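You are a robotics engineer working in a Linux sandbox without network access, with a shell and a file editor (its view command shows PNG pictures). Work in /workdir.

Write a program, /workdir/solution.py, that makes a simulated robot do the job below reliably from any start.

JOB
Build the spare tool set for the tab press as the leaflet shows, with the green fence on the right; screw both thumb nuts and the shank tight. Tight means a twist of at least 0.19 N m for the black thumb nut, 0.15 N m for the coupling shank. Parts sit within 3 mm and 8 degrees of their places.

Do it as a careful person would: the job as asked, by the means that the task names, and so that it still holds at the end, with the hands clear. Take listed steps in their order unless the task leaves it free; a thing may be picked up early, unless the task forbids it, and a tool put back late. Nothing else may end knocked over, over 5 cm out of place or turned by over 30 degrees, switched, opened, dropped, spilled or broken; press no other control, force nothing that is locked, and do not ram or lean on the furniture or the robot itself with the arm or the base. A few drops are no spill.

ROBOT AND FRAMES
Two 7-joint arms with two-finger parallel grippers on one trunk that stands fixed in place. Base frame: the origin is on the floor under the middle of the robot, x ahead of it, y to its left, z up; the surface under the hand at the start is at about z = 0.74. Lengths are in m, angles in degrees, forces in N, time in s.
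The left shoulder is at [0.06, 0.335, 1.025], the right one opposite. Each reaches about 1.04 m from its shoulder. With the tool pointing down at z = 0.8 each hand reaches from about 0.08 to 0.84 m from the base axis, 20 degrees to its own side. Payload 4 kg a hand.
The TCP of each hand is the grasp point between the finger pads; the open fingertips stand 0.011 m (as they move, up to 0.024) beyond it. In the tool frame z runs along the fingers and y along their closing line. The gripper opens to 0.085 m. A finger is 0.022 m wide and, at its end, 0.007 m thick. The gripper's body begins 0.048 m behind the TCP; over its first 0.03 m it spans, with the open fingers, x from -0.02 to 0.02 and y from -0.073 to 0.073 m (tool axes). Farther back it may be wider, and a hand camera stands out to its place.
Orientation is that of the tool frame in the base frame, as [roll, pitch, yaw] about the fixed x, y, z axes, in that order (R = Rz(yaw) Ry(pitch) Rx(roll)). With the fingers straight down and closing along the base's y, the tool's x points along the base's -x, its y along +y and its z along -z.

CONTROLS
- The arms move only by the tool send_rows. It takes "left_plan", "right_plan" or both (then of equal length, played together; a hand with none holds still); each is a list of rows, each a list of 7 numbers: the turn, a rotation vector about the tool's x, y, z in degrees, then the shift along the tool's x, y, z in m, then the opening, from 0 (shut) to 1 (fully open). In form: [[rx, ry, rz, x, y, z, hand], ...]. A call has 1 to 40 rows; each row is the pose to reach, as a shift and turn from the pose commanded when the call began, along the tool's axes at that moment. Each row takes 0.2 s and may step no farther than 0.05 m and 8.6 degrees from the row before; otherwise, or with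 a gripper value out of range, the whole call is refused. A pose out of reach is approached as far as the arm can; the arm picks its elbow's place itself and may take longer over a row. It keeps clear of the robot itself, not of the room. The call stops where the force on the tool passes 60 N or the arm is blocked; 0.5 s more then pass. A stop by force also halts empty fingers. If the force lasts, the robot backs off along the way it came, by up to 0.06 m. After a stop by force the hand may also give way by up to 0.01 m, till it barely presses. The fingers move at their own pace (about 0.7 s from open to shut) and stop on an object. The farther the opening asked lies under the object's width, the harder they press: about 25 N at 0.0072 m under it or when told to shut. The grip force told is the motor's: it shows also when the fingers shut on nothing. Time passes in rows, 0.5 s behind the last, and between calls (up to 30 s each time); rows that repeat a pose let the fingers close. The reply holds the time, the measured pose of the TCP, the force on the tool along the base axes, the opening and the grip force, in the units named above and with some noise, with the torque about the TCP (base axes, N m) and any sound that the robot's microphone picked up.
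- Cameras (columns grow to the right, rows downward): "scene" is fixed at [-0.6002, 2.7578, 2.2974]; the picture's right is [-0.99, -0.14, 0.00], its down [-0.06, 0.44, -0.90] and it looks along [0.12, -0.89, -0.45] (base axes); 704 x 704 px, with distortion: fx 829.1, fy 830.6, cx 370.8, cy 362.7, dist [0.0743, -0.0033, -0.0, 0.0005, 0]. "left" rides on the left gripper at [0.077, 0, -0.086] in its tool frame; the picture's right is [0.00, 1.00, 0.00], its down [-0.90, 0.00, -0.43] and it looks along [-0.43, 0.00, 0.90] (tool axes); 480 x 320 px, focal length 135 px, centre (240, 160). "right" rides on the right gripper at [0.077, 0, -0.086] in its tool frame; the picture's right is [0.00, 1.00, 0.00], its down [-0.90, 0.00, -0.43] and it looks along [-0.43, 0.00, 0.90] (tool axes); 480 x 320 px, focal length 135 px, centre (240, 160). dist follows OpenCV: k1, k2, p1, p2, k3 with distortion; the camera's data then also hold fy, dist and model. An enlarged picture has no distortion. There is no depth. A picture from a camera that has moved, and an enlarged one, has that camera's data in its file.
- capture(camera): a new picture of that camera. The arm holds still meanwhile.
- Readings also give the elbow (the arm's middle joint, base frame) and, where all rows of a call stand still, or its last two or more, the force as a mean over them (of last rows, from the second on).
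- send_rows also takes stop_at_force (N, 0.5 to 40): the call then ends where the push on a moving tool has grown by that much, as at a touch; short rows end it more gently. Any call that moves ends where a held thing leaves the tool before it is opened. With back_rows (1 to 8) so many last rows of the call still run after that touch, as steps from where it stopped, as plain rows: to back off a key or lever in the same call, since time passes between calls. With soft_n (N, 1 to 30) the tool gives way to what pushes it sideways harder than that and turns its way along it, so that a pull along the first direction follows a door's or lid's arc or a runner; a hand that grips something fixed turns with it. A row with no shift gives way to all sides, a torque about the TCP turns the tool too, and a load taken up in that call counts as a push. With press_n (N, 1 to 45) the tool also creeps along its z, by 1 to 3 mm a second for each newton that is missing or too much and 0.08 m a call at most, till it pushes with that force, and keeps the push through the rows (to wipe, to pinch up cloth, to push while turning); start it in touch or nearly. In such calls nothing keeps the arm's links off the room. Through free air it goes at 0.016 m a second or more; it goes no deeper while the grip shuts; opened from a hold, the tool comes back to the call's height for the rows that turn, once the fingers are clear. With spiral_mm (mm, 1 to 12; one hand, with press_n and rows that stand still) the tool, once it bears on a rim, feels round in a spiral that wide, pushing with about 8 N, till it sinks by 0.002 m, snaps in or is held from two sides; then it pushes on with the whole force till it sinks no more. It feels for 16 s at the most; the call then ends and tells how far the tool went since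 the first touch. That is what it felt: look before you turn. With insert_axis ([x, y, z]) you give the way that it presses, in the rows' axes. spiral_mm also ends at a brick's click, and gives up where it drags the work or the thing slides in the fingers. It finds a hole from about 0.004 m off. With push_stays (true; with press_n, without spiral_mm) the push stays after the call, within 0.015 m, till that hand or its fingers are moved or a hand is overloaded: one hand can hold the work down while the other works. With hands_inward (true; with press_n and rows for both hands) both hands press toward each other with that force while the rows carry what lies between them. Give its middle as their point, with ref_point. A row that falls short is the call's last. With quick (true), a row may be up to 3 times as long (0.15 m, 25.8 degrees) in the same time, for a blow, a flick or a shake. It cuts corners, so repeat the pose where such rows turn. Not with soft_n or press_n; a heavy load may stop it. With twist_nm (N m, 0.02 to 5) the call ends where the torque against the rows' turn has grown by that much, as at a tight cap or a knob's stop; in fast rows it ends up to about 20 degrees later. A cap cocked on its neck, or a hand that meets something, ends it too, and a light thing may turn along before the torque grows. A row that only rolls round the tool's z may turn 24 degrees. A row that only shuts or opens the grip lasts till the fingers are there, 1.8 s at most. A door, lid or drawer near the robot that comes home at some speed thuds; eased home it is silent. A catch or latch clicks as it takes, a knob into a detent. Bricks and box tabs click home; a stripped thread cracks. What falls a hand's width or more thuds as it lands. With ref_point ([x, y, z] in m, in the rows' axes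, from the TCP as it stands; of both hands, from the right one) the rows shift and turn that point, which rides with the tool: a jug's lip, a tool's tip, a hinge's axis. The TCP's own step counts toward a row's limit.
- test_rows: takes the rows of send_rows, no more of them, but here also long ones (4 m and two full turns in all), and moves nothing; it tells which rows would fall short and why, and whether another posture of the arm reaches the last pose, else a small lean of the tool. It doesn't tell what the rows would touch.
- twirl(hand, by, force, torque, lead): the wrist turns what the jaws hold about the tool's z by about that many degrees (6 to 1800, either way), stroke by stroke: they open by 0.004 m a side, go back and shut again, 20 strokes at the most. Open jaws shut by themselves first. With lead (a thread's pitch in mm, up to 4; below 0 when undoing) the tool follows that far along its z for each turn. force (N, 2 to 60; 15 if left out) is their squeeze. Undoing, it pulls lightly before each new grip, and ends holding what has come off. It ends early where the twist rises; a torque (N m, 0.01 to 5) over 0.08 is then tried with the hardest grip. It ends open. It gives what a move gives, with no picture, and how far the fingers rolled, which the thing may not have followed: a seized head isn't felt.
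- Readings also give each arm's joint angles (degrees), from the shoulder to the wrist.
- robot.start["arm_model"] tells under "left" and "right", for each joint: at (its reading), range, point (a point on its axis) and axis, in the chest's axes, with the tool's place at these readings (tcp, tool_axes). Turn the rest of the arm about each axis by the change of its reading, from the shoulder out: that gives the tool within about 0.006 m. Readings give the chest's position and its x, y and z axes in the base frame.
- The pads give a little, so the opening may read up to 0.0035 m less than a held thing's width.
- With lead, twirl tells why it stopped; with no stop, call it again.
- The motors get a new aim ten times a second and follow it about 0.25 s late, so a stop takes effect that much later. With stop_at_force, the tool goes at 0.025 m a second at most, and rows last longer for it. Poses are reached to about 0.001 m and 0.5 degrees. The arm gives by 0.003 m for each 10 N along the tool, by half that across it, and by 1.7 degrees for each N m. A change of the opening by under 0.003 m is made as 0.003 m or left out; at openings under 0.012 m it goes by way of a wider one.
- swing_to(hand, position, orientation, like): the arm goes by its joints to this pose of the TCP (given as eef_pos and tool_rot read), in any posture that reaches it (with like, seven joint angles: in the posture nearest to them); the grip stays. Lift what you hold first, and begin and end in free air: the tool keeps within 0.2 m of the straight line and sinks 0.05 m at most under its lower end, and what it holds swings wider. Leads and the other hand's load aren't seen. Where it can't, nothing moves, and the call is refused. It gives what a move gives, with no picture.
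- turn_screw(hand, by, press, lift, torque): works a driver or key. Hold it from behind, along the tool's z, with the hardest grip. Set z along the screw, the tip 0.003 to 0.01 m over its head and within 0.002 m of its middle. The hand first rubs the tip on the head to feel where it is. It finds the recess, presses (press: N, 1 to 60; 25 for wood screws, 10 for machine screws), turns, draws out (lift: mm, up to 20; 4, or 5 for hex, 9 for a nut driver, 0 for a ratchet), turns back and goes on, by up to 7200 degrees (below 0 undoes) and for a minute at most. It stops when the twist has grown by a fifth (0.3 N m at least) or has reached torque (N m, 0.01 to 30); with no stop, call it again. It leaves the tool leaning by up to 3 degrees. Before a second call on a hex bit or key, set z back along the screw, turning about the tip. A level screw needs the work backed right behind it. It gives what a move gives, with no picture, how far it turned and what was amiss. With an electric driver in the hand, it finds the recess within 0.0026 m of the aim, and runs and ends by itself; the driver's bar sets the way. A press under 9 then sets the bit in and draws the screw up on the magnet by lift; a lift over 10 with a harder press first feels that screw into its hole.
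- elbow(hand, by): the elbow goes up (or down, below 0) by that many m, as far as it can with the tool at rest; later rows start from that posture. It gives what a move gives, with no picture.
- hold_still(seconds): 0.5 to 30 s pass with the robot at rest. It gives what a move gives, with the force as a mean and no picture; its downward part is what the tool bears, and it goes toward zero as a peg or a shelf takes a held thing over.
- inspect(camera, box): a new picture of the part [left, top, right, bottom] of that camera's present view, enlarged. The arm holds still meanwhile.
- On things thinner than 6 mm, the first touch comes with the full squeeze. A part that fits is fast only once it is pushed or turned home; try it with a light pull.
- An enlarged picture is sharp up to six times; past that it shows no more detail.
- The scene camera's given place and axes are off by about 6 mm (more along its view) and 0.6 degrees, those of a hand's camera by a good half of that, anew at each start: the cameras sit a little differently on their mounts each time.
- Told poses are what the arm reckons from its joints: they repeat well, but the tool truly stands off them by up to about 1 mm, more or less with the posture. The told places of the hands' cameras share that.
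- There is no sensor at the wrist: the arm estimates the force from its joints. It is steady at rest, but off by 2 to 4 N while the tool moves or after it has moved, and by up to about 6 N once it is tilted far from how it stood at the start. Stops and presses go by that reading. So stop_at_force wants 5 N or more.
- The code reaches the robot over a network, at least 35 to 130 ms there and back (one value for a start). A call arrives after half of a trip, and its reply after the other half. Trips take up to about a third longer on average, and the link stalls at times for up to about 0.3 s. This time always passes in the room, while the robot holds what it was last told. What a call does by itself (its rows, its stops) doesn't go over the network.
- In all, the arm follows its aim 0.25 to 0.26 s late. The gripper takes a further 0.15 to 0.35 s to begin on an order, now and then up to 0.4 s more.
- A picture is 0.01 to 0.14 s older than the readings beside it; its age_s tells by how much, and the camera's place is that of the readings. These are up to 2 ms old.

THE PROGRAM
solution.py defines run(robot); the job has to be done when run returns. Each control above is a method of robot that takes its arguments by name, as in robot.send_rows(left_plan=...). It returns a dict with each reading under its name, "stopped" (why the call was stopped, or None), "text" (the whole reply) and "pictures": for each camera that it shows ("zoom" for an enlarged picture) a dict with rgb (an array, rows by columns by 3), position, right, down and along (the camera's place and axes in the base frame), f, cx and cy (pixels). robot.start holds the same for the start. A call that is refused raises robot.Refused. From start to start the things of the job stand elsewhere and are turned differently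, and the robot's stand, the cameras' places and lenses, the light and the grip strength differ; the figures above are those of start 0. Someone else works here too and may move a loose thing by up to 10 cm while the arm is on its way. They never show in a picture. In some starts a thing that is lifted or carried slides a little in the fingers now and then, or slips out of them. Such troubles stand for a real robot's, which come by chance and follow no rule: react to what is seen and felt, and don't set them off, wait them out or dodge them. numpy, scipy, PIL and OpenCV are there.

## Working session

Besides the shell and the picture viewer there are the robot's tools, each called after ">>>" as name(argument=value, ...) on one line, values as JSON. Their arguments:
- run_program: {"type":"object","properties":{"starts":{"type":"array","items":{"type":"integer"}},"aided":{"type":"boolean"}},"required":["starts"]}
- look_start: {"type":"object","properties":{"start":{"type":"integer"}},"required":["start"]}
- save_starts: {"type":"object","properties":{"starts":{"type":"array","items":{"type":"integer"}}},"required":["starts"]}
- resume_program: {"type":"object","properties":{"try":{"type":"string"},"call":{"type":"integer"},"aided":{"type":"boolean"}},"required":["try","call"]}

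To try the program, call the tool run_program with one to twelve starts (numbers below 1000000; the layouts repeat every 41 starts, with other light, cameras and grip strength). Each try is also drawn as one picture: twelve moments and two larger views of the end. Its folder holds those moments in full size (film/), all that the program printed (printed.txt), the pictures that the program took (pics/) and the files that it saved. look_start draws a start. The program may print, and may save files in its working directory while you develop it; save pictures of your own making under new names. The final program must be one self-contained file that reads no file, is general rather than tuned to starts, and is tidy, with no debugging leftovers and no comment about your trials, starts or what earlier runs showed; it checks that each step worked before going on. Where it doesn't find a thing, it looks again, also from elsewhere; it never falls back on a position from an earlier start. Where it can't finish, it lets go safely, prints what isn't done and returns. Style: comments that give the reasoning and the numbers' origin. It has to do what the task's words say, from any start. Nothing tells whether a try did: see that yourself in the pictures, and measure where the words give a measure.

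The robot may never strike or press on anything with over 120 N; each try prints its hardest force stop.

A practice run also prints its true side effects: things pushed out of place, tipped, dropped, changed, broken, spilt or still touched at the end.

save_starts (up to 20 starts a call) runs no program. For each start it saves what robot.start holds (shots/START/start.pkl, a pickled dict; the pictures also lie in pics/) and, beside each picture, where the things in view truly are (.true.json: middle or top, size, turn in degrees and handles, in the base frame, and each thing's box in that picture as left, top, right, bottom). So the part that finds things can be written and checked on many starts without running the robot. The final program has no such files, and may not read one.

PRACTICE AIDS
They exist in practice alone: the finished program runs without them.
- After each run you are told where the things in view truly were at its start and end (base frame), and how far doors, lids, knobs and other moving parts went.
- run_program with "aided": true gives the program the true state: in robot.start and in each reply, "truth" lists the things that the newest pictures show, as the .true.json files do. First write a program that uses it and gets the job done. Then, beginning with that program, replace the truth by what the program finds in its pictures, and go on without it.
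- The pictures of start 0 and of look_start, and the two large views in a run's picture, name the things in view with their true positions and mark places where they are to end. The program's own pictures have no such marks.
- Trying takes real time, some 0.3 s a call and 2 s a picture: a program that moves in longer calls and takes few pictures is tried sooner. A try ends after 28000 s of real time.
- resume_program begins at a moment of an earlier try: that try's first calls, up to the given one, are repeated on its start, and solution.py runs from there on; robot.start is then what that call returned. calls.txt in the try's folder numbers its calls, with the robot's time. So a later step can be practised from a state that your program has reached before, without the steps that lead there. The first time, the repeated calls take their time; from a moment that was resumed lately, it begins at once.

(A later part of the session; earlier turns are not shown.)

```bash
cd /workdir; cat src/a_head.py src/b_shapes.py src/c_vision.py
```

```text
import collections
import functools
import itertools

import cv2
import numpy as np
from scipy.spatial.transform import Rotation

# ---------------------------------------------------------------------------------------------
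# Poses: 4 x 4 matrices in mm, in the robot's base frame unless said otherwise. Angles: degrees.
# ---------------------------------------------------------------------------------------------

TABLE = 740.0                        # height of the mat, as the task gives it
X, Y, Z = np.eye(3)
DOWN = np.diag([-1.0, 1.0, -1.0])    # the tool's axes with the fingers straight down


class Trouble(Exception):
    """A step didn't work out; the text tells what was seen or felt."""


def turn(axis, angle=1.0):
    return Rotation.from_rotvec(np.multiply(axis, angle), degrees=True).as_matrix()


def turn_of(R):
    return Rotation.from_matrix(R).as_rotvec(degrees=True)


def pose(p=(0, 0, 0), R=np.eye(3)):
    T = np.eye(4)
    T[:3, :3], T[:3, 3] = R, p
    return T


def inv(T):
    return pose(-T[:3, :3].T @ T[:3, 3], T[:3, :3].T)


def apply(T, points):
    return np.asarray(points, float) @ T[:3, :3].T + T[:3, 3]


def shifted(T, shift):
    return pose(T[:3, 3] + shift, T[:3, :3])


def norm(v):
    return np.linalg.norm(v, axis=-1)


def unit(v):
    return v / (norm(v)[..., None] + 1e-12)


def angle_between(a, b):
    return np.degrees(np.arctan2(norm(np.cross(a, b)), np.dot(a, b)))


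def swing(a, b):
    """The rotation vector of the smallest turn that takes direction a to direction b."""
    return unit(np.cross(a, b)) * angle_between(a, b)


def heading(v):
    return np.degrees(np.arctan2(v[1], v[0]))


def distance(A, B):
    """How far two poses are apart: (mm, degrees)."""
    return norm(A[:3, 3] - B[:3, 3]), norm(turn_of(A[:3, :3].T @ B[:3, :3]))


# ---------------------------------------------------------------------------------------------
# Shapes: unions of convex solids that know their edges
# ---------------------------------------------------------------------------------------------

class Shape:
    """A rigid thing in its own frame.

    Its edges are kept as samples about `gap` mm apart. Each is a row: point, tangent and the
    normals of the two faces that meet there. An edge can show if either face looks at the camera.
    """

    def __init__(self, gap=1.5):
        self.gap = gap
        self.samples = np.zeros((0, 12))
        self.solids = []       # each a set of planes (normal, offset) with the solid behind them
        self.corners = []      # each solid's corner points
        self.rounds = []       # cylinders, whose outlines depend on where they are seen from
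        self.holes = []

    def steps(self, length, least=1):
        n = max(least, round(length / self.gap))
        return (np.arange(n) + 0.5) / n

    def line(self, a, b, n1, n2):
        a, b = np.array(a, float), np.array(b, float)
        t = self.steps(norm(b - a))
        rest = np.tile(np.r_[unit(b - a), n1, n2], (len(t), 1))
        self.samples = np.vstack([self.samples, np.hstack([a + np.outer(t, b - a), rest])])

    def rim(self, x, y, r, z, up, outer, arc=(0, 360)):
        span = np.radians(arc[1] - arc[0])
        a = np.radians(arc[0]) + span * self.steps(span * r, round(span * 3))
        c, s, o = np.cos(a), np.sin(a), 0 * a
        face = np.c_[o, o, o + up]
        rows = np.c_[x + r * c, y + r * s, z + o, -s, c, o, face, np.c_[c, s, o] if outer else face]
        self.samples = np.vstack([self.samples, rows])
        return self

    def solid(self, outline, z0, z1):
        """Adds an upright prism's body, without edges. Returns its sides' normals."""
        side = np.roll(outline, -1, 0) - outline
        normals = unit(np.c_[side[:, 1], -side[:, 0], 0 * side[:, 0]])
        planes = np.c_[normals, (normals[:, :2] * outline).sum(1)]
        self.solids.append(np.vstack([planes, [0, 0, 1, z1], [0, 0, -1, -z0]]))
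        self.corners.append(np.array([[*p, z] for z in (z0, z1) for p in outline]))
        return normals

    def prism(self, outline, z0, z1):
        normals = self.solid(np.array(outline, float), z0, z1)
        for i, a in enumerate(outline):
            b = outline[(i + 1) % len(outline)]
            self.line([*a, z1], [*b, z1], normals[i], Z)
            self.line([*a, z0], [*b, z0], normals[i], -Z)
            self.line([*a, z0], [*a, z1], normals[i], normals[i - 1])
        return self

    def box(self, xs, ys, zs):
        (x0, x1), (y0, y1) = sorted(xs), sorted(ys)
        return self.prism([(x0, y0), (x1, y0), (x1, y1), (x0, y1)], *zs)

    def cylinder(self, x, y, r, z0, z1, rims=(-1, 1)):
        for up in rims:
            self.rim(x, y, r, z1 if up > 0 else z0, up, outer=True)
        self.rounds.append((x, y, r, z0, z1))
        self.solid(polygon(12, r) + (x, y), z0, z1)
        return self

    def hole(self, x, y, r, z0, z1, half_length=0):
        """A through hole, or a slot along x."""
        for z, up in ((z0, -1), (z1, 1)):
            self.rim(x + half_length, y, r, z, up, False, (-90, 90))
            self.rim(x - half_length, y, r, z, up, False, (90, 270))
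            for side in (y - r, y + r) if half_length else ():
                self.line([x - half_length, side, z], [x + half_length, side, z], up * Z, up * Z)
        self.holes.append((x, y, r, half_length))
        return self

    def points(self):
        return np.vstack(self.corners)

    def holds(self, points, grow=0.0):
        """Which points lie in the shape, grown by that much."""
        return np.any([(points @ planes[:, :3].T < planes[:, 3] + grow).all(-1) for planes in self.solids], 0)

    def hides(self, points, eye, grow=-0.15):
        """Which points the shape, grown by that much, hides from the eye (all in its frame)."""
        hidden = np.zeros(len(points), bool)
        for planes in self.solids:
            height = points @ planes[:, :3].T - planes[:, 3] - grow
            rate = (eye - points) @ planes[:, :3].T + 1e-9
            t = -height / rate
            hidden |= np.where(rate < 0, t, 0).max(1) < np.where(rate > 0, t, 1).min(1).clip(max=1)
        return hidden

    def edges(self, eye):
        """The edge samples that show from the eye: points and tangents."""
        rows = [self.samples]
        for x, y, r, z0, z1 in self.rounds:
            towards = eye * (1, 1, 0) - (x, y, 0)
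            z = z0 + (z1 - z0) * self.steps(z1 - z0, 2)
            for side in (1, -1) if norm(towards) > r else ():
                out = turn(Z, side * np.degrees(np.arccos(r / norm(towards)))) @ unit(towards)
                rest = np.tile(np.r_[Z, unit(eye - (x, y, z0)), Z], (len(z), 1))
                rows.append(np.hstack([out * r + (x, y, 0) + np.outer(z, Z), rest]))
        rows = np.vstack(rows)
        sight = unit(eye - rows[:, :3])
        rows = rows[np.maximum((sight * rows[:, 6:9]).sum(1), (sight * rows[:, 9:]).sum(1)) > 0.05]
        rows = rows[~self.hides(rows[:, :3], eye)]
        return rows[:, :3], rows[:, 3:6]


def polygon(corners, radius):
    a = np.arange(corners) * 2 * np.pi / corners
    return radius * np.c_[np.cos(a), np.sin(a)]


def block(length, width, height, holes=(), radius=3.8, slot=0):
    """A box about its middle, long along x, with through holes at the given (x, y)."""
    shape = Shape(1.5 if length < 100 else 2.5)
    shape.box((-length / 2, length / 2), (-width / 2, width / 2), (-height / 2, height / 2))
    for x, y in holes:
        shape.hole(x, y, radius, -height / 2, height / 2, slot)
    return shape


def tube(radius, bore, height):
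    return Shape().cylinder(0, 0, radius, -height / 2, height / 2).hole(0, 0, bore, -height / 2, height / 2)


def base_shape():
    """Origin on the mat under its middle; x to the right, y towards the posts (the leaflet's back)."""
    shape = Shape(2.5).box((-85, 85), (-60, 60), (2, 15))
    for side in (1, -1):
        for x, y, r, top in ((64, 36, 4.95, 84), (58, 2, 2.95, 50), (58, -30, 2.95, 59.6)):   # post, dowel, stud
            shape.cylinder(side * x, y, r, 15, top - 1.5, rims=(-1,))
            shape.rim(side * x, y, r - 1, top, 1, outer=False)                     # the tip's chamfer
        shape.box((side * 38.5, side * 42.7), (19.8, 52.2), (15, 26.4))            # the pocket's walls
        shape.box((-38.5, 38.5), (36 + side * 12.2, 36 + side * 16.2), (15, 26.4))
    return shape


def insulator_shape():
    return Shape().box((-38.1, 38.1), (-11.5, 11.5), (-10, -5.9)).box((-1.85, 1.85), (-11.5, 11.5), (-5.9, 10))


def nut_shape():
    return Shape(1.2).cylinder(0, 0, 12.45, -3.5, 7).cylinder(0, 0, 8, -7, -3.5, rims=(-1,)).hole(0, 0, 3.3, -7, 7)


def ram_shape():
    """Origin in the middle of the plate, with the stud above, the punch below and the brackets at -y."""
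    shape = block(155.7, 27.8, 13.6, ((64, 0), (-64, 0)), 5.65).cylinder(0, 0, 3.6, 6.8, 15.3, rims=(1,))
    for side in (1, -1):
        shape.box((side * 2, side * 36.8), (-8.3, 8.3), (-20.8, -6.8))
        shape.box((side * 38, side * 47), (-24.5, -13.9), (-17.7, 7.2))
    return shape


def shank_shape():
    """Along z: the hexagon with the threaded hole, a collar, a groove and the head."""
    shape = Shape(1.2).prism(polygon(6, 12.55), -16, -6).rim(0, 0, 4.2, -16, -1, outer=False)
    return shape.cylinder(0, 0, 12.2, -6, 0).cylinder(0, 0, 9, 2, 8).cylinder(0, 0, 12.2, 10, 15.4)



# ---------------------------------------------------------------------------------------------
# Vision: shapes are fitted to the edges in enlarged pictures of the hand cameras
# ---------------------------------------------------------------------------------------------

# A hand camera in its tool's frame, as the robot tells it; the axes are right, down and along.
MOUNT = pose((76.8, 0, -86.7), turn(Y, -25.47) @ turn(Z, 90))
SIZE = np.array([480, 320])


def tip_depth(width):
    """How far the fingertips stand beyond the TCP. They swing on 57 mm links, 11 mm out when open."""
    return 11 + np.sqrt(57.15 ** 2 - (width / 2 - 5.3) ** 2) - 43.4


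def finger_shape(width):
    """What the hand hides from its own camera, in the tool's frame."""
    shape, tip = Shape(), tip_depth(width)
    for side in (1, -1):
        for x, thick, z in ((11, 7.5, (tip - 20, tip)), (11, 13, (tip - 40, tip - 8)), (19, 34, (-70, tip - 38))):
            ys = sorted((side * width / 2, side * (width / 2 + thick)))
            shape.solid(np.array([(-x, ys[0]), (x, ys[0]), (x, ys[1]), (-x, ys[1])]), *z)
    shape.solid(np.array([(-21, -75), (21, -75), (21, 75), (-21, 75)]), -80, -42)
    return shape


class View:
    """One picture, with the pose of the tool whose camera took it."""

    def __init__(self, picture, tcp, width, mount):
        axes = np.array([picture["right"], picture["down"], picture["along"]]).T
        self.tool = pose(tcp, Rotation.from_matrix(axes).as_matrix() @ MOUNT[:3, :3].T)
        self.mount = mount               # shared with the arm, so calibration corrects older views too
        self.fingers = finger_shape(width)
        self.f = picture["f"]
        self.centre = np.array([picture["cx"], picture["cy"]]) - 0.5     # pixel middles are whole numbers
        self.image = cv2.GaussianBlur(picture["rgb"].astype(np.float32), (0, 0), 0.8)
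        self.tints = {}

    @property
    def camera(self):
        return self.tool @ self.mount

    def project(self, points):
        q = apply(inv(self.camera), points)
        return self.f * q[..., :2] / np.maximum(q[..., 2:], 1) + self.centre

    def scale(self, point):
        """Pixels per mm at that point."""
        return self.f / max(apply(inv(self.camera), point)[2], 1)

    def shows(self, points, others=()):
        """Which points lie in the picture, hidden neither by the hand nor by the other (shape, pose)s."""
        uv = self.project(points)
        seen = ((uv > 2) & (uv < SIZE - 3)).all(1)
        for shape, T, grow in [(self.fingers, self.tool, 1.0)] + [(*other, -0.1) for other in others]:
            back = inv(T)
            seen[seen] = ~shape.hides(apply(back, points[seen]), apply(back, self.camera[:3, 3]), grow)
        return seen

    def likeness(self, tint):
        """A picture of how much each pixel has that colour, from 0 to 1; NaN on the hand."""
        if tint not in self.tints:
            rgb = self.image + 3
            mat = rgb[(rgb[..., 1] > 1.25 * rgb[..., 0]) & (rgb[..., 2] > 1.1 * rgb[..., 1])]
            mat = np.median(mat, 0) if len(mat) > 10000 else (67, 100, 127)
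            rgb = rgb / mat * (0.67, 1, 1.27)    # the mat's known blue tells the camera's cast and gain
            chroma = (rgb[..., ::2] - rgb[..., 1:2]) / rgb.sum(-1, keepdims=True)
            # Sheen pales a colour towards grey, and grey steel takes on some of the mat's blue.
            ray, shares, brightest = tint
            share = np.clip(chroma @ ray / np.dot(ray, ray), *shares)
            off = norm(chroma - share[..., None] * ray) / (0.025 + 0.12 * share * norm(ray))
            off += (rgb.mean(-1) - brightest).clip(0) / 0.4
            hand = np.zeros(off.shape, np.uint8)
            for corners in self.fingers.corners:
                outline = self.project(apply(self.tool, corners)).clip(-1e4, 1e4).astype(np.int32)
                cv2.fillConvexPoly(hand, cv2.convexHull(outline), 1)
            self.tints[tint] = np.where(hand, np.nan, np.exp(-off ** 2)).astype(np.float32)
        return self.tints[tint]

    def outline(self, shape, T, others=()):
        """The shape's edge samples that show here: points, their pixels and the edges' normals there."""
        points, tangents = shape.edges(apply(inv(T), self.camera[:3, 3]))
        points, tangents = apply(T, points), tangents @ T[:3, :3].T
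        seen = self.shows(points, others)
        points, tangents = points[seen], tangents[seen]
        uv = self.project(points)
        along = unit(self.project(points + 0.1 * tangents) - uv)
        return points, uv, along[:, ::-1] * (1, -1)

    def edges_near(self, uv, normals, reach):
        """Looks across each expected edge, `reach` pixels either way. Gives the offset of the most
        likely edge and its contrast as a share of the brightness there."""
        t = np.arange(-np.ceil(reach) - 1, np.ceil(reach) + 1.1, 0.5)
        line = uv[:, None] + normals[:, None] * t[:, None]
        along = (normals[:, ::-1] * (1, -1))[:, None]
        profile = sum(sample(self.image, line + k * along) for k in (-1.5, 0, 1.5)) / 3
        slope = contrast(profile[:, 2:] - profile[:, :-2])
        before, here, after = slope[:, :-2], slope[:, 1:-1], slope[:, 2:]
        t, strength = t[2:-2], here / (profile[:, 2:-2].mean(2) + 25)
        merit = np.where((here >= before) & (here > after), np.sqrt(strength) * np.exp(-(t / reach) ** 2), 0)
        best = np.arange(len(uv)), merit.argmax(1)
        curve = np.minimum(before[best] - 2 * here[best] + after[best], -1e-6)
        between = np.clip(0.25 * (before[best] - after[best]) / curve, -0.25, 0.25)
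        return t[best[1]] + between, strength[best] * (merit[best] > 0)

    def equations(self, shape, T, reach_mm, others=()):
        """For each edge sample: its point, how its pixel moves across the edge as the point moves,
        how far off the picture's edge is, and a weight that fades for weak or distant edges."""
        points, uv, normals = self.outline(shape, T, others)
        if not len(points):
            return points, points, np.zeros(0), np.zeros(0)
        reach = max(2.0, reach_mm * self.scale(T[:3, 3]))
        offset, strength = self.edges_near(uv, normals, reach)
        weight = np.clip(strength / 0.12, 0, 1) * np.clip(1 - (offset / reach) ** 2, 0, 1) ** 2
        return points, self.slopes(points, uv, normals), offset, weight

    def slopes(self, points, uv, normals):
        return np.stack([((self.project(points + 0.01 * e) - uv) * normals).sum(1) / 0.01 for e in (X, Y, Z)], 1)


def sample(image, uv, outside=None):
    uv = uv.astype(np.float32)
    border = cv2.BORDER_REPLICATE if outside is None else cv2.BORDER_CONSTANT
    return cv2.remap(image, uv[..., 0], uv[..., 1], cv2.INTER_LINEAR, borderMode=border, borderValue=outside)


def contrast(change):
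    """The size of a change of colour. Hue counts more than brightness, which shadows change too."""
    grey = change.mean(-1, keepdims=True)
    return norm(1.5 * (change - grey) + grey)


def motion_slopes(points, slopes, frame):
    """Turns slopes by a point's motion into slopes by the shift and turn of a frame, in its axes."""
    R = frame[:3, :3]
    return np.hstack([slopes @ R, np.radians(np.cross(points - frame[:3, 3], slopes)) @ R])


def nudged(T, step, frame):
    """T after the shift and turn `step` of a frame that it is fixed to."""
    return frame @ pose(step[:3], turn(step[3:])) @ inv(frame) @ T


# Errors of neighbouring edge samples aren't independent, so each counts as if it were 1.5 px off.
EDGE_NOISE = 1.5
FLAT = (20, 20, 0.01, 0.01, 0.01, 20)        # how unsure a pose is: along x, y, z and about them
LEVEL = (20, 20, 3, 0.01, 0.01, 20)
FREE = (20, 20, 20, 30, 30, 30)


def fit(shape, T, views, spread, reaches=(4, 3, 2, 1.5, 1, 0.7, 0.5, 0.5), others=(), axes=np.eye(3)):
    """Refines pose T so that the shape's edges fall on those in the views.

    `spread` tells how far T may be off along and about `axes`; `reaches` are the search ranges
    of the rounds in mm. Returns the pose and the share of the edges that were found in place.
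    """
    prior, total = np.diag(1 / np.square(spread, dtype=float)), np.zeros(6)
    for reach in reaches:
        frame = pose(T[:3, 3], axes)
        H, b = prior.copy(), -prior @ total
        for view in views:
            points, slopes, offset, weight = view.equations(shape, T, reach, others)
            J = motion_slopes(points, slopes, frame)
            H += J.T @ (J * weight[:, None]) / EDGE_NOISE ** 2
            b += J.T @ (weight * offset) / EDGE_NOISE ** 2
        step = np.linalg.solve(H, b)
        total += step
        T = nudged(T, step, frame)
    return T, agreement(shape, T, views, others)


def agreement(shape, T, views, others=()):
    """The share of the shape's visible edges that have an edge of the picture right on them. It is
    taken in the level direction where it is least, since long edges alone fit many a thing."""
    expected, found = np.eye(2) * 5, np.zeros((2, 2))        # a few misses: a glimpse can't score well
    for view in views:
        points, uv, normals = view.outline(shape, T, others)
        if len(uv):
            offset, strength = view.edges_near(uv, normals, 3)
            slack = max(1.0, 0.35 * view.scale(T[:3, 3]))
            hit = np.clip(strength / 0.06, 0, 1) * np.exp(-0.5 * (offset / slack) ** 2)
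            across = unit(view.slopes(points, uv, normals))[:, :2]
            expected += across.T @ across
            found += across.T @ (across * hit[:, None])
    return float(np.linalg.eigvals(np.linalg.solve(expected, found)).real.min())


def calibrate(shape, T, views):
    """Finds the true mount of the one camera that took the views, and the pose of the shape, which
    lies level. The views have to differ in place, turn and lean. Returns that pose and the agreement."""
    mount = views[0].mount
    # The task gives about 3 mm and 0.35 degrees for the mounts.
    prior = np.diag(1 / np.square([20, 20, 2, 0.01, 0.01, 20] + [3] * 3 + [0.5] * 3))
    total = np.zeros(12)
    for reach in (8, 6, 5, 4, 3, 2, 1.5, 1, 1, 0.7, 0.7):
        frame = pose(T[:3, 3])
        H, b = prior.copy(), -prior @ total
        for view in views:
            points, slopes, offset, weight = view.equations(shape, T, reach)
            J = np.hstack([motion_slopes(points, slopes, frame), -motion_slopes(points, slopes, view.camera)])
            H += J.T @ (J * weight[:, None]) / EDGE_NOISE ** 2
            b += J.T @ (weight * offset) / EDGE_NOISE ** 2
        step = np.linalg.solve(H, b)
        total += step
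        T = nudged(T, step[:6], frame)
        mount[:] = mount @ pose(step[6:9], turn(step[9:]))
    return T, agreement(shape, T, views)
```

```bash
cd /workdir; cat src/d_parts.py src/e_search.py
```

```text
# ---------------------------------------------------------------------------------------------
# The parts. Sizes were measured in close pictures; order and places are those of the leaflet.
# ---------------------------------------------------------------------------------------------

# A colour is a hue as (red - green, blue - green) / (red + green + blue), the shares of it that occur
# and its greatest brightness (the mat's is 1). Sheen pales a hue; steel takes on some of the mat's.
MAT = ((-0.11, 0.105), (0.8, 1.4), 9)
GREY = (MAT[0], (0, 0.3), 9)
BLACK = (MAT[0], (0, 0.3), 1.1)
SMOKE = ((-0.035, -0.075), (0.5, 1.4), 1.2)
YELLOW, GREEN, ORANGE, BROWN, RED = ((hue, (0.4, 1.4), 9) for hue in (
    (0.035, -0.24), (-0.165, -0.115), (0.26, -0.16), (0.31, -0.11), (0.42, 0)))

SAME = np.eye(3)
ON_SIDE, ON_END, OVER = turn(X, 90), turn(Y, 90), turn(X, 180)
HALF_TURN = [SAME, turn(Z, 180)]
ROUND = [turn(Z, a) for a in range(0, 360, 15)]
BLOCK, TUBE = (turns + [R @ OVER for R in turns] for turns in (HALF_TURN, ROUND))

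# Where the fingers can take a part: the middle between them, their closing line, the width there, and
# how far the fingertips go beyond that middle.
Pinch = collections.namedtuple("Pinch", "middle line width beyond")


class Kind:
    """A kind of part, in the frame in which it is built in.

    alike    the turns that leave it the same
    rests    how it can lie on the mat; the first is how it is laid out
    pinches  the first is the one that has room in the tool set
    """

    def __init__(self, name, shape, tint, alike, rests, pinches):
        self.name, self.shape, self.tint, self.alike = name, shape, tint, alike
        self.rests = [pose((0, 0, TABLE - (shape.points() @ R[2]).min()), R) for R in rests]
        self.pinches = [Pinch(*pinch) for pinch in pinches]
        self.spread = FLAT                       # how unsure its pose is, given its rest
        self.seeds = [SAME] if len(alike) > 1 else HALF_TURN

    def nearest(self, T, to):
        """Pose T, turned within the part's symmetry so that it is closest to the pose `to`."""
        R = max(self.alike, key=lambda R: np.trace(to[:3, :3].T @ T[:3, :3] @ R))
        if len(self.alike) >= len(ROUND):
            R = R @ turn(Z, -heading(to[:3, :3].T @ T[:3, :3] @ R @ X))
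        return T @ pose(R=R)


def bar(name, size, tint, holes, beyond, rests=(SAME, ON_SIDE), **more):
    """A plain block, taken across its width or, when it lies on its side, across its height."""
    pinches = [((0, 0, 0), Y, size[1], beyond), ((0, 0, 0), Z, size[2], 5)]
    return Kind(name, block(*size, holes, **more), tint, BLOCK, rests, pinches)


PINS = ((16, 0), (-16, 0))
BASE = Kind("tool base", base_shape(), GREY, [SAME], [], [])
BASE.rests = [pose((0, 0, TABLE))]
# The fingertips end 1.3 mm or more over the pocket's walls and over whatever a part is laid on.
INSULATOR = Kind("insulator", insulator_shape(), YELLOW, HALF_TURN, (SAME, ON_SIDE, turn(Y, 156)),
                 [((0, 0, 6), X, 3.7, 3.3), ((0, 0, -8), Y, 23, 4), ((0, 0, -8), X, 76.2, 4)])
ANVIL = bar("anvil", (34.8, 22.8, 15.7), GREY, (), -0.7, (SAME, ON_SIDE, ON_END))
RISER = bar("riser bar", (51.9, 19.8, 11), GREY, PINS, 4)
BED = bar("bed", (156, 58, 10), BROWN, itertools.product((58, -58), (16, -16)), 1.5, [SAME], radius=3.55)
STOP = bar("end stop", (56, 24.8, 8), BLACK, PINS, 2.6)
FENCE = bar("side fence", (56, 24.8, 8), GREEN, PINS, 2.6)
CLAMP = bar("slotted clamp", (50, 19, 7), ORANGE, [(0, 0)], 2.1, slot=16)
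NUT = Kind("thumb nut", nut_shape(), BLACK, ROUND, (SAME, OVER, ON_SIDE), [((0, 0, 1.5), Y, 24.9, 5)])
SLEEVE = Kind("sleeve", tube(10, 5.4, 45), RED, TUBE, (SAME, ON_SIDE), [((0, 0, 9), Y, 20, 9)])
RAM = Kind("ram plate", ram_shape(), GREY, [SAME], (SAME, ON_SIDE, turn(X, -90), turn(X, 150)),
           [((0, 0, 0), Y, 27.8, 7), ((20, 0, 0), Z, 13.6, 7)])
SHANK = Kind("shank", shank_shape(), GREY, ROUND, (ON_SIDE, SAME, OVER), [((0, 0, 3), Y, 24.4, 8)])
# The guard is taken off its middle, so that the finger behind it misses the shank.
GUARD = Kind("guard", block(86, 3.8, 50), SMOKE, BLOCK, (SAME, ON_SIDE), [((27, 0, 16), Y, 3.8, 9)])
GUARD.rests[0][2, 3] += 4                        # it stands in a holder
RAM.spread = FREE                                # it lies on a cradle, on other parts or tipped over
RAM.seeds = [R @ turn(X, a) for R in HALF_TURN for a in (20, 0, -22, -45, -68)]
SHANK.seeds = ROUND[::2]                         # it mirrors the mat, so its outline tells little

# A step: the part, its place in the base's frame, and from how high over that place it has to come
# straight down (the pocket's walls, the pins, the posts or the brackets).
Step = collections.namedtuple("Step", "kind place drop")
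ACROSS = turn(Z, 90)
STEPS = [Step(kind, pose((x, y, z), R), drop) for kind, xs, y, z, R, drop in (
    (INSULATOR, [0], 36, 25, SAME, 11.4),
    (ANVIL, [-20, 20], 36, 27, SAME, 16),
    (RISER, [-58, 58], -14, 20.5, ACROSS, 44.6),
    (BED, [0], -14, 31, SAME, 33.6),
    (STOP, [-58], -14, 40, ACROSS, 23.6),
    (FENCE, [58], -14, 40, ACROSS, 23.6),
    (CLAMP, [-58, 58], -14, 47.5, ACROSS, 15.6),
    (NUT, [-58, 58], -30, 58, SAME, 8.6),
    (SLEEVE, [-64, 64], 36, 37.5, SAME, 69),
    (RAM, [0], 36, 66.8, SAME, 24),
    (SHANK, [0], 36, 89.6, SAME, 8.5),
    (GUARD, [0], 16.7, 77, SAME, 22)) for x in xs]


# ---------------------------------------------------------------------------------------------
# Search: colour proposes places on the mat, the fit of the edges decides
# ---------------------------------------------------------------------------------------------

CELL = 1.5                                      # of the maps, in mm
BENCH = (200, -480, 900, 480)                   # the part of the table that is searched


def grid(area, cell=CELL):
    return np.stack(np.meshgrid(np.arange(area[0], area[2], cell), np.arange(area[1], area[3], cell)), -1)


def plan_view(views, xy, z, tint):
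    """How much each view shows that colour at the points xy of a level plane; NaN where it can't tell."""
    points = np.dstack([xy, np.full(xy.shape[:2], z)])
    return np.array([sample(view.likeness(tint), view.project(points), np.nan) for view in views])


def footprint(shape, R, size):
    """The shape from above as a mask of the maps' cells, about its origin."""
    mask = np.zeros((2 * size + 1, 2 * size + 1), np.uint8)
    for corners in shape.corners:
        outline = (((corners @ R.T)[:, :2] / CELL + size) * 16).astype(np.int32)
        cv2.fillConvexPoly(mask, cv2.convexHull(outline), 1, shift=4)
    return mask


def proposals(kind, rest, views, area, most):
    """Poses where the part's footprint is filled with its colour and the ground around it is not."""
    body = apply(rest, kind.shape.corners[0])[:, 2]
    xy = grid(area)
    heights = np.arange(body.max() - 1, body.min(), -14)
    seen = np.vstack([plan_view(views, xy, z, kind.tint) for z in heights])
    mean = np.nansum(seen, 0) / np.maximum(np.isfinite(seen).sum(0), 1)
    colour = (mean + np.nan_to_num(np.fmin.reduce(seen, 0))).astype(np.float32) / 2
    radius = norm(apply(rest, kind.shape.points())[:, :2]).max()
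    yaws = np.linspace(0, 180, int(radius * 0.7), endpoint=False)     # the ends move 4.5 mm a step
    scores = []
    for yaw in yaws:
        inside = footprint(kind.shape, turn(Z, yaw) @ rest[:3, :3], int(radius / CELL) + 5)
        ring = cv2.dilate(inside, np.ones((7, 7), np.uint8)) - inside
        scores.append(cv2.filter2D(colour, -1, inside / inside.sum() - ring / ring.sum()))
    best, which = np.max(scores, 0), np.argmax(scores, 0)
    peaks = np.argwhere((best == cv2.dilate(best, np.ones((9, 9), np.uint8))) & (best > 0.1))
    peaks = sorted(map(tuple, peaks), key=lambda peak: -best[peak])[:most]
    return [pose((*xy[peak], 0), turn(Z, yaws[which[peak]])) @ rest for peak in peaks]


def plainness(kind, T, views, others=()):
    """How much of what shows of the part's main body has its colour and no edge that it shouldn't have."""
    corners = apply(T, kind.shape.corners[0])
    mixes = np.random.default_rng(0).dirichlet(np.full(len(corners), 2 / len(corners)), 300)
    values = [np.zeros(10)]
    for view in views:
        points = mixes @ corners
        uv = view.project(points[view.shows(points, others)])
        edges = view.outline(kind.shape, T)[1]
        if len(uv) and len(edges):
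            uv = uv[norm(uv[:, None] - edges).min(1) > max(2.5, 1.5 * view.scale(T[:3, 3]))][None]
        if uv.size and len(edges):
            here = sample(view.image, uv)
            change = sum(contrast(sample(view.image, uv + d) - sample(view.image, uv - d)) for d in np.eye(2))
            smooth = np.exp(-(change / (here.mean(-1) + 25) / 0.2) ** 2)
            values.append(np.nan_to_num(sample(view.likeness(kind.tint), uv) ** 0.5 * smooth)[0])
    return float(np.concatenate(values).mean())


def search(kind, views, rests, others=()):
    """Finds parts of that kind that lie in one of the rests, apart from the other (shape, pose)s.
    Returns (merit, pose)s, best first."""
    found = []
    for rest in rests:
        for T in proposals(kind, rest, views, BENCH, 14):
            if any(shape.holds(apply(inv(at), T[:3, 3]), 2) for shape, at in others):
                continue
            near = sorted((view for view in views if view.shows(T[None, :3, 3])[0]),
                          key=lambda view: norm(view.camera[:3, 3] - T[:3, 3]))[:4]
            around = [other for other in others if norm(other[1][:3, 3] - T[:3, 3]) < 160]
            seeds = [pose(T[:3, 3], turn(Z, heading(T[:3, 0])) @ R @ rest[:3, :3]) for R in kind.seeds]
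            rough = [fit(kind.shape, seed, near[:3], kind.spread, (6, 4, 3, 2)) for seed in seeds]
            T, share = fit(kind.shape, max(rough, key=lambda r: r[1])[0], near, kind.spread, (2, 1.5, 1, 1), around)
            found.append((share * plainness(kind, T, near, around) ** 0.5, T))
    return sorted(found, key=lambda f: -f[0])
```

```bash
cd /workdir; cat src/f_arm.py src/g_bench.py
```

```text
# ---------------------------------------------------------------------------------------------
# An arm with its hand and camera
# ---------------------------------------------------------------------------------------------

UPPER_ARM, FOREARM, HAND = 420.8, 314.3, 309.5   # from the arm model; the hand from the wrist to the TCP
STRETCH = 729                                    # shoulder to wrist, 6 mm short of a straight arm
OPEN = 85.0
CLEAR = TABLE + 125                              # things travel this high: the finished set is 105 tall


@functools.lru_cache(None)
def hand_points(width):
    """Points on the faces of the hand, in the tool's frame, from pictures by the other hand."""
    tip, pad, boxes = tip_depth(width), width / 2, []
    for side in (1, -1):
        boxes += [(2.5, (-11, 11), (side * pad, side * (pad + 7)), (tip - 38, tip)),
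                  (3, (-10, 10), (side * (pad + 7), side * (pad + 13)), (tip - 42, tip - 6)),
                  (5, (-15, 15), (side * pad, side * (pad + 29)), (tip - 60, tip - 42))]
    links = min(74, pad + 54)
    boxes += [(6, (-20, 20), (-links + 14, links - 14), (-100, -48)), (6, (-12, 12), (-links, links), (-95, -58)),
              (8, (-56, 38), (-38, 38), (-200, -82)), (8, (38, 100), (-22, 22), (-125, -78)),   # body, camera
              (12, (-47, 82), (-47, 47), (-330, -125))]
    points = []
    for gap, *sides in boxes:
        axes = [np.linspace(a, b, int(abs(b - a) / gap) + 2) for a, b in sides]
        box = np.stack(np.meshgrid(*axes, indexing="ij"), -1)
        inner = np.zeros(box.shape[:3], bool)
        inner[1:-1, 1:-1, 1:-1] = True
        points.append(box[~inner])
    return np.vstack(points)


class Arm:
    def __init__(self, robot, name, side):
        self.robot, self.name, self.side = robot, name, side
        start = robot.start
        joint = np.array(start["arm_model"][name]["point"][1])
        self.shoulder = 1000 * (start["chest position"] + joint @ np.array(start["chest axes"]))
        self.focal = start["pictures"][name]["f"]
        self.mount = MOUNT.copy()
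        self.reply = start
        self.aim = self.pose                     # the commanded pose, which rows start from
        self.opening = OPEN
        self.load = None                         # the held part's shape and its pose in the tool's frame
        self.parked = False

    @property
    def pose(self):
        R = Rotation.from_euler("xyz", self.reply[self.name + "_tool_rot"], degrees=True).as_matrix()
        return pose(1000 * np.array(self.reply[self.name + "_eef_pos"]), R)

    @property
    def width(self):
        return 1000 * self.reply[self.name + "_gripper_width"]

    def wrist(self, T):
        return T[:3, 3] - HAND * T[:3, 2] - self.shoulder

    def attitude(self, T):
        """The tool's lean from straight down and its roll. The roll is counted on through the
        range of the last joint, which ends where the camera points back at the shoulder."""
        lean, out = swing(-Z, T[:3, 2]), heading(self.wrist(T))
        roll = heading(turn(-lean) @ T[:3, :3] @ -X)
        return np.r_[lean, out + (roll - out) % 360]

    def strain(self, T):
        """How awkward the pose is with the elbow up: near 0 if it's easy, infinite if out of reach."""
        wrist = self.wrist(T)
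        far, hinge = norm(wrist), unit(np.cross(Z, wrist))
        if not 290 < far <= STRETCH or T[1, 3] * self.side < -260:
            return np.inf
        bend = np.degrees(np.arccos((far ** 2 + FOREARM ** 2 - UPPER_ARM ** 2) / (2 * far * FOREARM)))
        forearm = turn(hinge, bend) @ unit(wrist)
        R = np.array([np.cross(hinge, forearm), hinge, forearm]) @ T[:3, :3]
        sign = np.copysign(1, R[0, 2])
        twist, flex = heading(sign * R[:, 2]), angle_between(forearm, T[:3, 2])
        last = heading(sign * R[2] * (1, -1, 0))
        roll = 180 + heading(wrist) - self.attitude(T)[3]
        if flex > 110 or max(abs(last), abs(roll)) > 155 or abs(last - roll) > 120:    # limits: 117 and 175
            return np.inf
        return (max(0, far - 680) / 50 + max(0, abs(last) - 110) / 45 + (twist / 60) ** 2 + max(0, 25 - flex) / 15
                + max(0, -T[1, 3] * self.side) / 150)

    def within_reach(self, T):
        """The pose, leaning about the TCP as far as the arm needs."""
        while norm(self.wrist(T)) > STRETCH + 1 and T[2, 2] < 0:
            towards = swing(T[:3, 2], T[:3, 3] - self.shoulder)
            T = pose(T[:3, 3], turn(unit(towards), 0.25) @ T[:3, :3])
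        return T

    def call(self, control, **arguments):
        self.parked = False
        self.reply = getattr(self.robot, control)(**arguments)
        return self.reply["stopped"]

    def play(self, poses, **options):
        """Goes through the poses, one a row. Returns why it was stopped, or None."""
        while poses:
            rows, before = [], np.zeros(3)
            for T in poses[:40]:
                step = inv(self.aim) @ T
                turned = turn_of(step[:3, :3])
                if rows and norm(turned - before) > 8.5:     # a row's limit; a new call counts from 0 again
                    break
                rows.append([*turned.tolist(), *(step[:3, 3] / 1000).tolist(), float(self.opening / OPEN)])
                before = turned
            stopped = self.call("send_rows", **{self.name + "_plan": rows}, **options)
            if stopped or "press_n" in options:
                self.aim = self.pose
                return stopped
            self.aim, poses = poses[len(rows) - 1], poses[len(rows):]
        return None

    def move(self, *goals):
        """Goes through the goals in straight lines, in free air."""
        path = [self.aim]
        for goal in goals:
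            a, b = np.r_[path[-1][:3, 3], self.attitude(path[-1])], np.r_[goal[:3, 3], self.attitude(goal)]
            for q in np.linspace(a, b, int(max(norm((b - a)[:3]) / 6, norm((b - a)[3:]))) + 2)[1:]:
                path.append(self.within_reach(pose(q[:3], turn(q[3:6]) @ turn(Z, q[6]) @ DOWN)))
        rows = path[:1]
        for T, following in zip(path[1:], path[2:]):
            if np.any(np.greater(distance(rows[-1], following), (45, 8.2))):
                rows.append(T)
        stopped = self.play(rows[1:] + path[-1:] * 2)
        if stopped:
            raise Trouble(f"the {self.name} arm was {stopped}")

    def raised(self, T):
        """The pose, high enough for the hand and its load to pass over everything on the bench."""
        points = hand_points(round(self.opening))
        if self.load:
            points = np.vstack([points, apply(self.load[1], self.load[0].points())])
        return shifted(T, Z * max(0, CLEAR - apply(T, points)[:, 2].min()))

    def travel(self, goal):
        """Goes up, across and down to the goal."""
        self.move(self.raised(self.aim), self.raised(goal), goal)

    def feel(self, shift, force, slow=()):
        """Goes straight on till it meets that force. Rows are short at the distances `slow`, where a touch
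        is likely, since the arm stops 0.25 s late. Returns how far it went and why it stopped, or None."""
        start, length, ways = self.pose, norm(shift), [0]
        while ways[-1] < length:
            ways.append(min(length, ways[-1] + (1.5 if any(-6 < ways[-1] - s < 2 for s in slow) else 5)))
        stopped = self.play([shifted(self.aim, unit(shift) * way) for way in ways[1:]], stop_at_force=force)
        return (self.pose - start)[:3, 3] @ unit(shift), stopped

    def grip(self, opening):
        self.opening = float(np.clip(opening, 0, OPEN))
        return self.play([self.aim] * 3)

    def park(self):
        """Goes to its own side, out of the other arm's way, and into a posture with the elbow up."""
        if self.parked:
            return
        goal = pose((330, 520 * self.side, 1000), turn(Z, 200 * self.side) @ DOWN)
        self.move(shifted(self.aim, Z * max(0, TABLE + 220 - self.aim[2, 3])))     # a swing may sink by 50
        self.call("swing_to", hand=self.name, position=(goal[:3, 3] / 1000).tolist(),
                  orientation=Rotation.from_matrix(goal[:3, :3]).as_euler("xyz", degrees=True).tolist(),
                  like=[-35, 10, 0, 110, 0, 60, 0])
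        self.aim, self.parked = self.pose if self.reply["stopped"] else goal, True

    def look(self, points=None, box=(0, 0, 480, 320)):
        """An enlarged picture of the points, or of that box of the camera's view."""
        if points is not None:
            q = apply(inv(self.pose @ self.mount), points)
            uv = (self.focal * q[:, :2] / np.maximum(q[:, 2:], 1) + SIZE / 2).clip(0, SIZE)
            half = SIZE / 2 * max(1 / 6, *(np.ptp(uv, axis=0) / SIZE))      # it's sharp up to six times
            middle = ((uv.min(0) + uv.max(0)) / 2).clip(half, SIZE - half)
            box = np.r_[middle - half, middle + half].clip(0, np.tile(SIZE, 2)).tolist()
        picture = self.robot.inspect(camera=self.name, box=list(box))["pictures"]["zoom"]
        return View(picture, self.pose[:3, 3], self.width, self.mount)


# ---------------------------------------------------------------------------------------------
# What is where on the bench, and how to take hold of it
# ---------------------------------------------------------------------------------------------

class Part:
    def __init__(self, kind, T):
        self.kind, self.T = kind, T


def cells(points, cell=CELL):
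    """The rows and columns of a map of the bench that lie under the points."""
    index = np.round((points[..., :2].clip(BENCH[:2], np.array(BENCH[2:]) - 2 * cell) - BENCH[:2]) / cell).astype(int)
    return index[..., 1], index[..., 0]


def grown(heights, radius):
    return cv2.dilate(heights, cv2.getStructuringElement(cv2.MORPH_ELLIPSE, (2 * radius + 1,) * 2))


def height_map(things, cell=CELL):
    """How high the (shape, pose)s stand over the mat."""
    heights = np.zeros(grid(BENCH, cell).shape[:2], np.float32)
    solids = [apply(T, corners) for shape, T in things for corners in shape.corners]
    for corners in sorted(solids, key=lambda corners: corners[:, 2].max()):
        outline = ((corners[:, :2] - BENCH[:2]) / cell * 16).astype(np.int32)
        cv2.fillConvexPoly(heights, cv2.convexHull(outline), float(corners[:, 2].max() - TABLE), shift=4)
    return heights


def clutter_map(views, things):
    """How high things other than the known ones may stand: as high as no view sees the mat through them."""
    xy = grid(BENCH)
    heights, standing = np.zeros(xy.shape[:2], np.float32), True
    for z in range(3, 64, 10):
        standing = standing & ~(plan_view(views, xy, TABLE + z, MAT) > 0.4).any(0)
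        heights[cv2.morphologyEx(standing.astype(np.uint8), cv2.MORPH_OPEN, np.ones((3, 3))) > 0] = z + 5
    # What is wide and higher still is taken to lean away as the leaflets do, at 58 degrees.
    slope = 30 + 1.6 * CELL * cv2.distanceTransform((heights > 0).astype(np.uint8), cv2.DIST_L2, 5)
    heights = np.where(standing, slope, np.minimum(heights, slope))
    for shape, T in things:
        # Under a part that is off the mat there is its holder: in nobody's way, but no free ground either.
        near = grown(height_map([(shape, T)]), 5) > 0
        heights[near] = heights[near].clip(max=float(apply(T, shape.points())[:, 2].min() > TABLE + 2.5))
    return heights


class Room:
    """Tells how close the hand comes to the table, the known things and the clutter."""

    def __init__(self, things, clutter):
        known = height_map(things, 1.0)
        self.tight, self.wide, self.clutter = grown(known, 1), grown(known, 5), grown(clutter, 1)

    def cost(self, T, opening):
        """0 with room to spare, 10 or more if the hand would touch something known."""
        points = apply(T, hand_points(round(opening)))
        fine, over = cells(points, 1.0), points[:, 2] - TABLE
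        touching = np.count_nonzero(self.tight[fine] > over - 0.6)
        return (10 * (touching > 0) + 0.3 * np.sqrt(touching) + 0.1 * np.sqrt(np.count_nonzero(self.wide[fine] > over))
                + 0.25 * np.sqrt(np.count_nonzero(self.clutter[cells(points)] > over + 2)))


# A grasp: the pinch, the tool's pose in the part's frame, that pose once the pads have brought the part
# into line with them, and whether the part can be built in as it is then held.
Grasp = collections.namedtuple("Grasp", "pinch tool settled final")
STEEPEST = 62                                    # at more of a lean the wrist comes near the table


def lean_of(T):
    return angle_between(T[:3, 2], -Z)


def backed(T, way):
    return shifted(T, -way * T[:3, 2])


def grasps(kind, T):
    """The ways to take a part that lies at T, each with what speaks against it."""
    found = {}
    for pinch, R, sign, tilt in itertools.product(kind.pinches, kind.alike, (1, -1), range(0, 360, 15)):
        line = sign * pinch.line
        along = turn(line, tilt) @ (X if line[2] else -Z)
        tool = pose(R=R) @ pose(pinch.middle, np.array([np.cross(line, along), line, along]).T)
        if lean_of(T @ tool) <= STEEPEST and abs((T @ tool)[2, 1]) < 0.8:
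            found[pinch.width, *tool.round(2).ravel() + 0] = pinch, tool, tilt == 0 and pinch is kind.pinches[0]
    for pinch, middle, final in found.values():
        tip, half = tip_depth(pinch.width), pinch.width / 2 + 8
        # The hand may also lean across the pads: to reach farther, or to keep a finger off the table.
        for skew in (0, 6, -6, 12, -12, 18, -18, 24, -24) if abs((T @ middle)[2, 1]) < 0.1 or kind is RAM else [0]:
            tool = middle @ pose(R=turn(X, skew))
            corners = apply(T @ tool, [(x, y, pinch.beyond) for x in (-11, 11) for y in (-half, half)])
            short = max(0, TABLE + 1.2 - corners[:, 2].min()) / max(0.3, -(T @ tool)[2, 2])
            if short < max(1, pinch.beyond + 3.5) and lean_of(T @ tool) <= STEEPEST:
                depth = tip - pinch.beyond + short
                cost = (lean_of(T @ tool) / 40) ** 2 + (3 + abs(skew) / 3 if skew else 0) + short / 8
                yield cost, Grasp(pinch, backed(tool, depth), backed(middle, depth), final)


def openings(pinch):
    return [min(OPEN, pinch.width + spare) for spare in (14, 7)]


def ways_to_take(arms, part, room):
    """The (cost, arm, grasp, opening)s with which an arm can take the part, best first."""
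    ways = []
    for cost, grasp in grasps(part.kind, part.T):
        T = part.T @ grasp.tool
        strains = [max(arm.strain(T), arm.strain(shifted(T, 30 * Z)), arm.strain(backed(T, 30))) for arm in arms]
        hand = apply(grasp.settled, hand_points(round(grasp.pinch.width + 3)))
        if min(strains) < np.inf and not part.kind.shape.holds(hand).any():
            crowding, opening = min((room.cost(T, o) + 0.5 * i, o) for i, o in enumerate(openings(grasp.pinch)))
            ways += [(cost + crowding + strain, arm, grasp, opening) for arm, strain in zip(arms, strains)
                     if strain < np.inf]
    return sorted(ways, key=lambda way: way[0])


def way_to_build(arm, grasp, step, base, room):
    """The cost and the tool's pose for building the part in, as the grasp holds it."""
    best = np.inf, None
    for R in step.kind.alike if grasp.final else ():
        T = base @ step.place @ pose(R=R) @ grasp.settled
        if lean_of(T) < 5:
            cost = max(arm.strain(T), arm.strain(shifted(T, (step.drop + 10) * Z)))
            if cost < best[0]:
                # Some places are so narrow that the maps can't tell; there this only picks the best turn.
                best = min(best, (cost + room.cost(T, grasp.pinch.width + 4) / 4, T), key=lambda b: b[0])
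    return best


def free_spots(kind, things, clutter):
    """A few level poses on the mat, in front of both arms, around which the part would have room."""
    taken = (height_map(things) > 0) | (clutter > 0)
    space = CELL * cv2.distanceTransform((~taken).astype(np.uint8), cv2.DIST_L2, 5)
    outline, spots = kind.shape.points() * (1, 1, 0), []
    outline = np.vstack([outline, outline * 0.5, outline * (0, 1, 0)])
    for xy in grid((290, -260, 660, 261), 20).reshape(-1, 2):
        for yaw in range(0, 180, 30):
            spot = pose((*xy, 0), turn(Z, yaw))
            spots.append((min(space[cells(apply(spot, outline))].min(), 55) - norm(xy - (450, 0)) / 20, spot))
    chosen = []
    for _, spot in sorted(spots, key=lambda s: -s[0])[:400]:
        if len(chosen) < 14 and all(np.any(np.greater(distance(spot, other), (70, 20))) for other in chosen):
            chosen.append(spot)
    return chosen + [spot @ pose(R=turn(Z, 180)) for spot in chosen]


def uprightness(kind, T):
    """By how many degrees a part that lies at T has to be turned up to be built in."""
    return min(angle_between(T[:3, :3] @ R @ Z, Z) for R in kind.alike)
```

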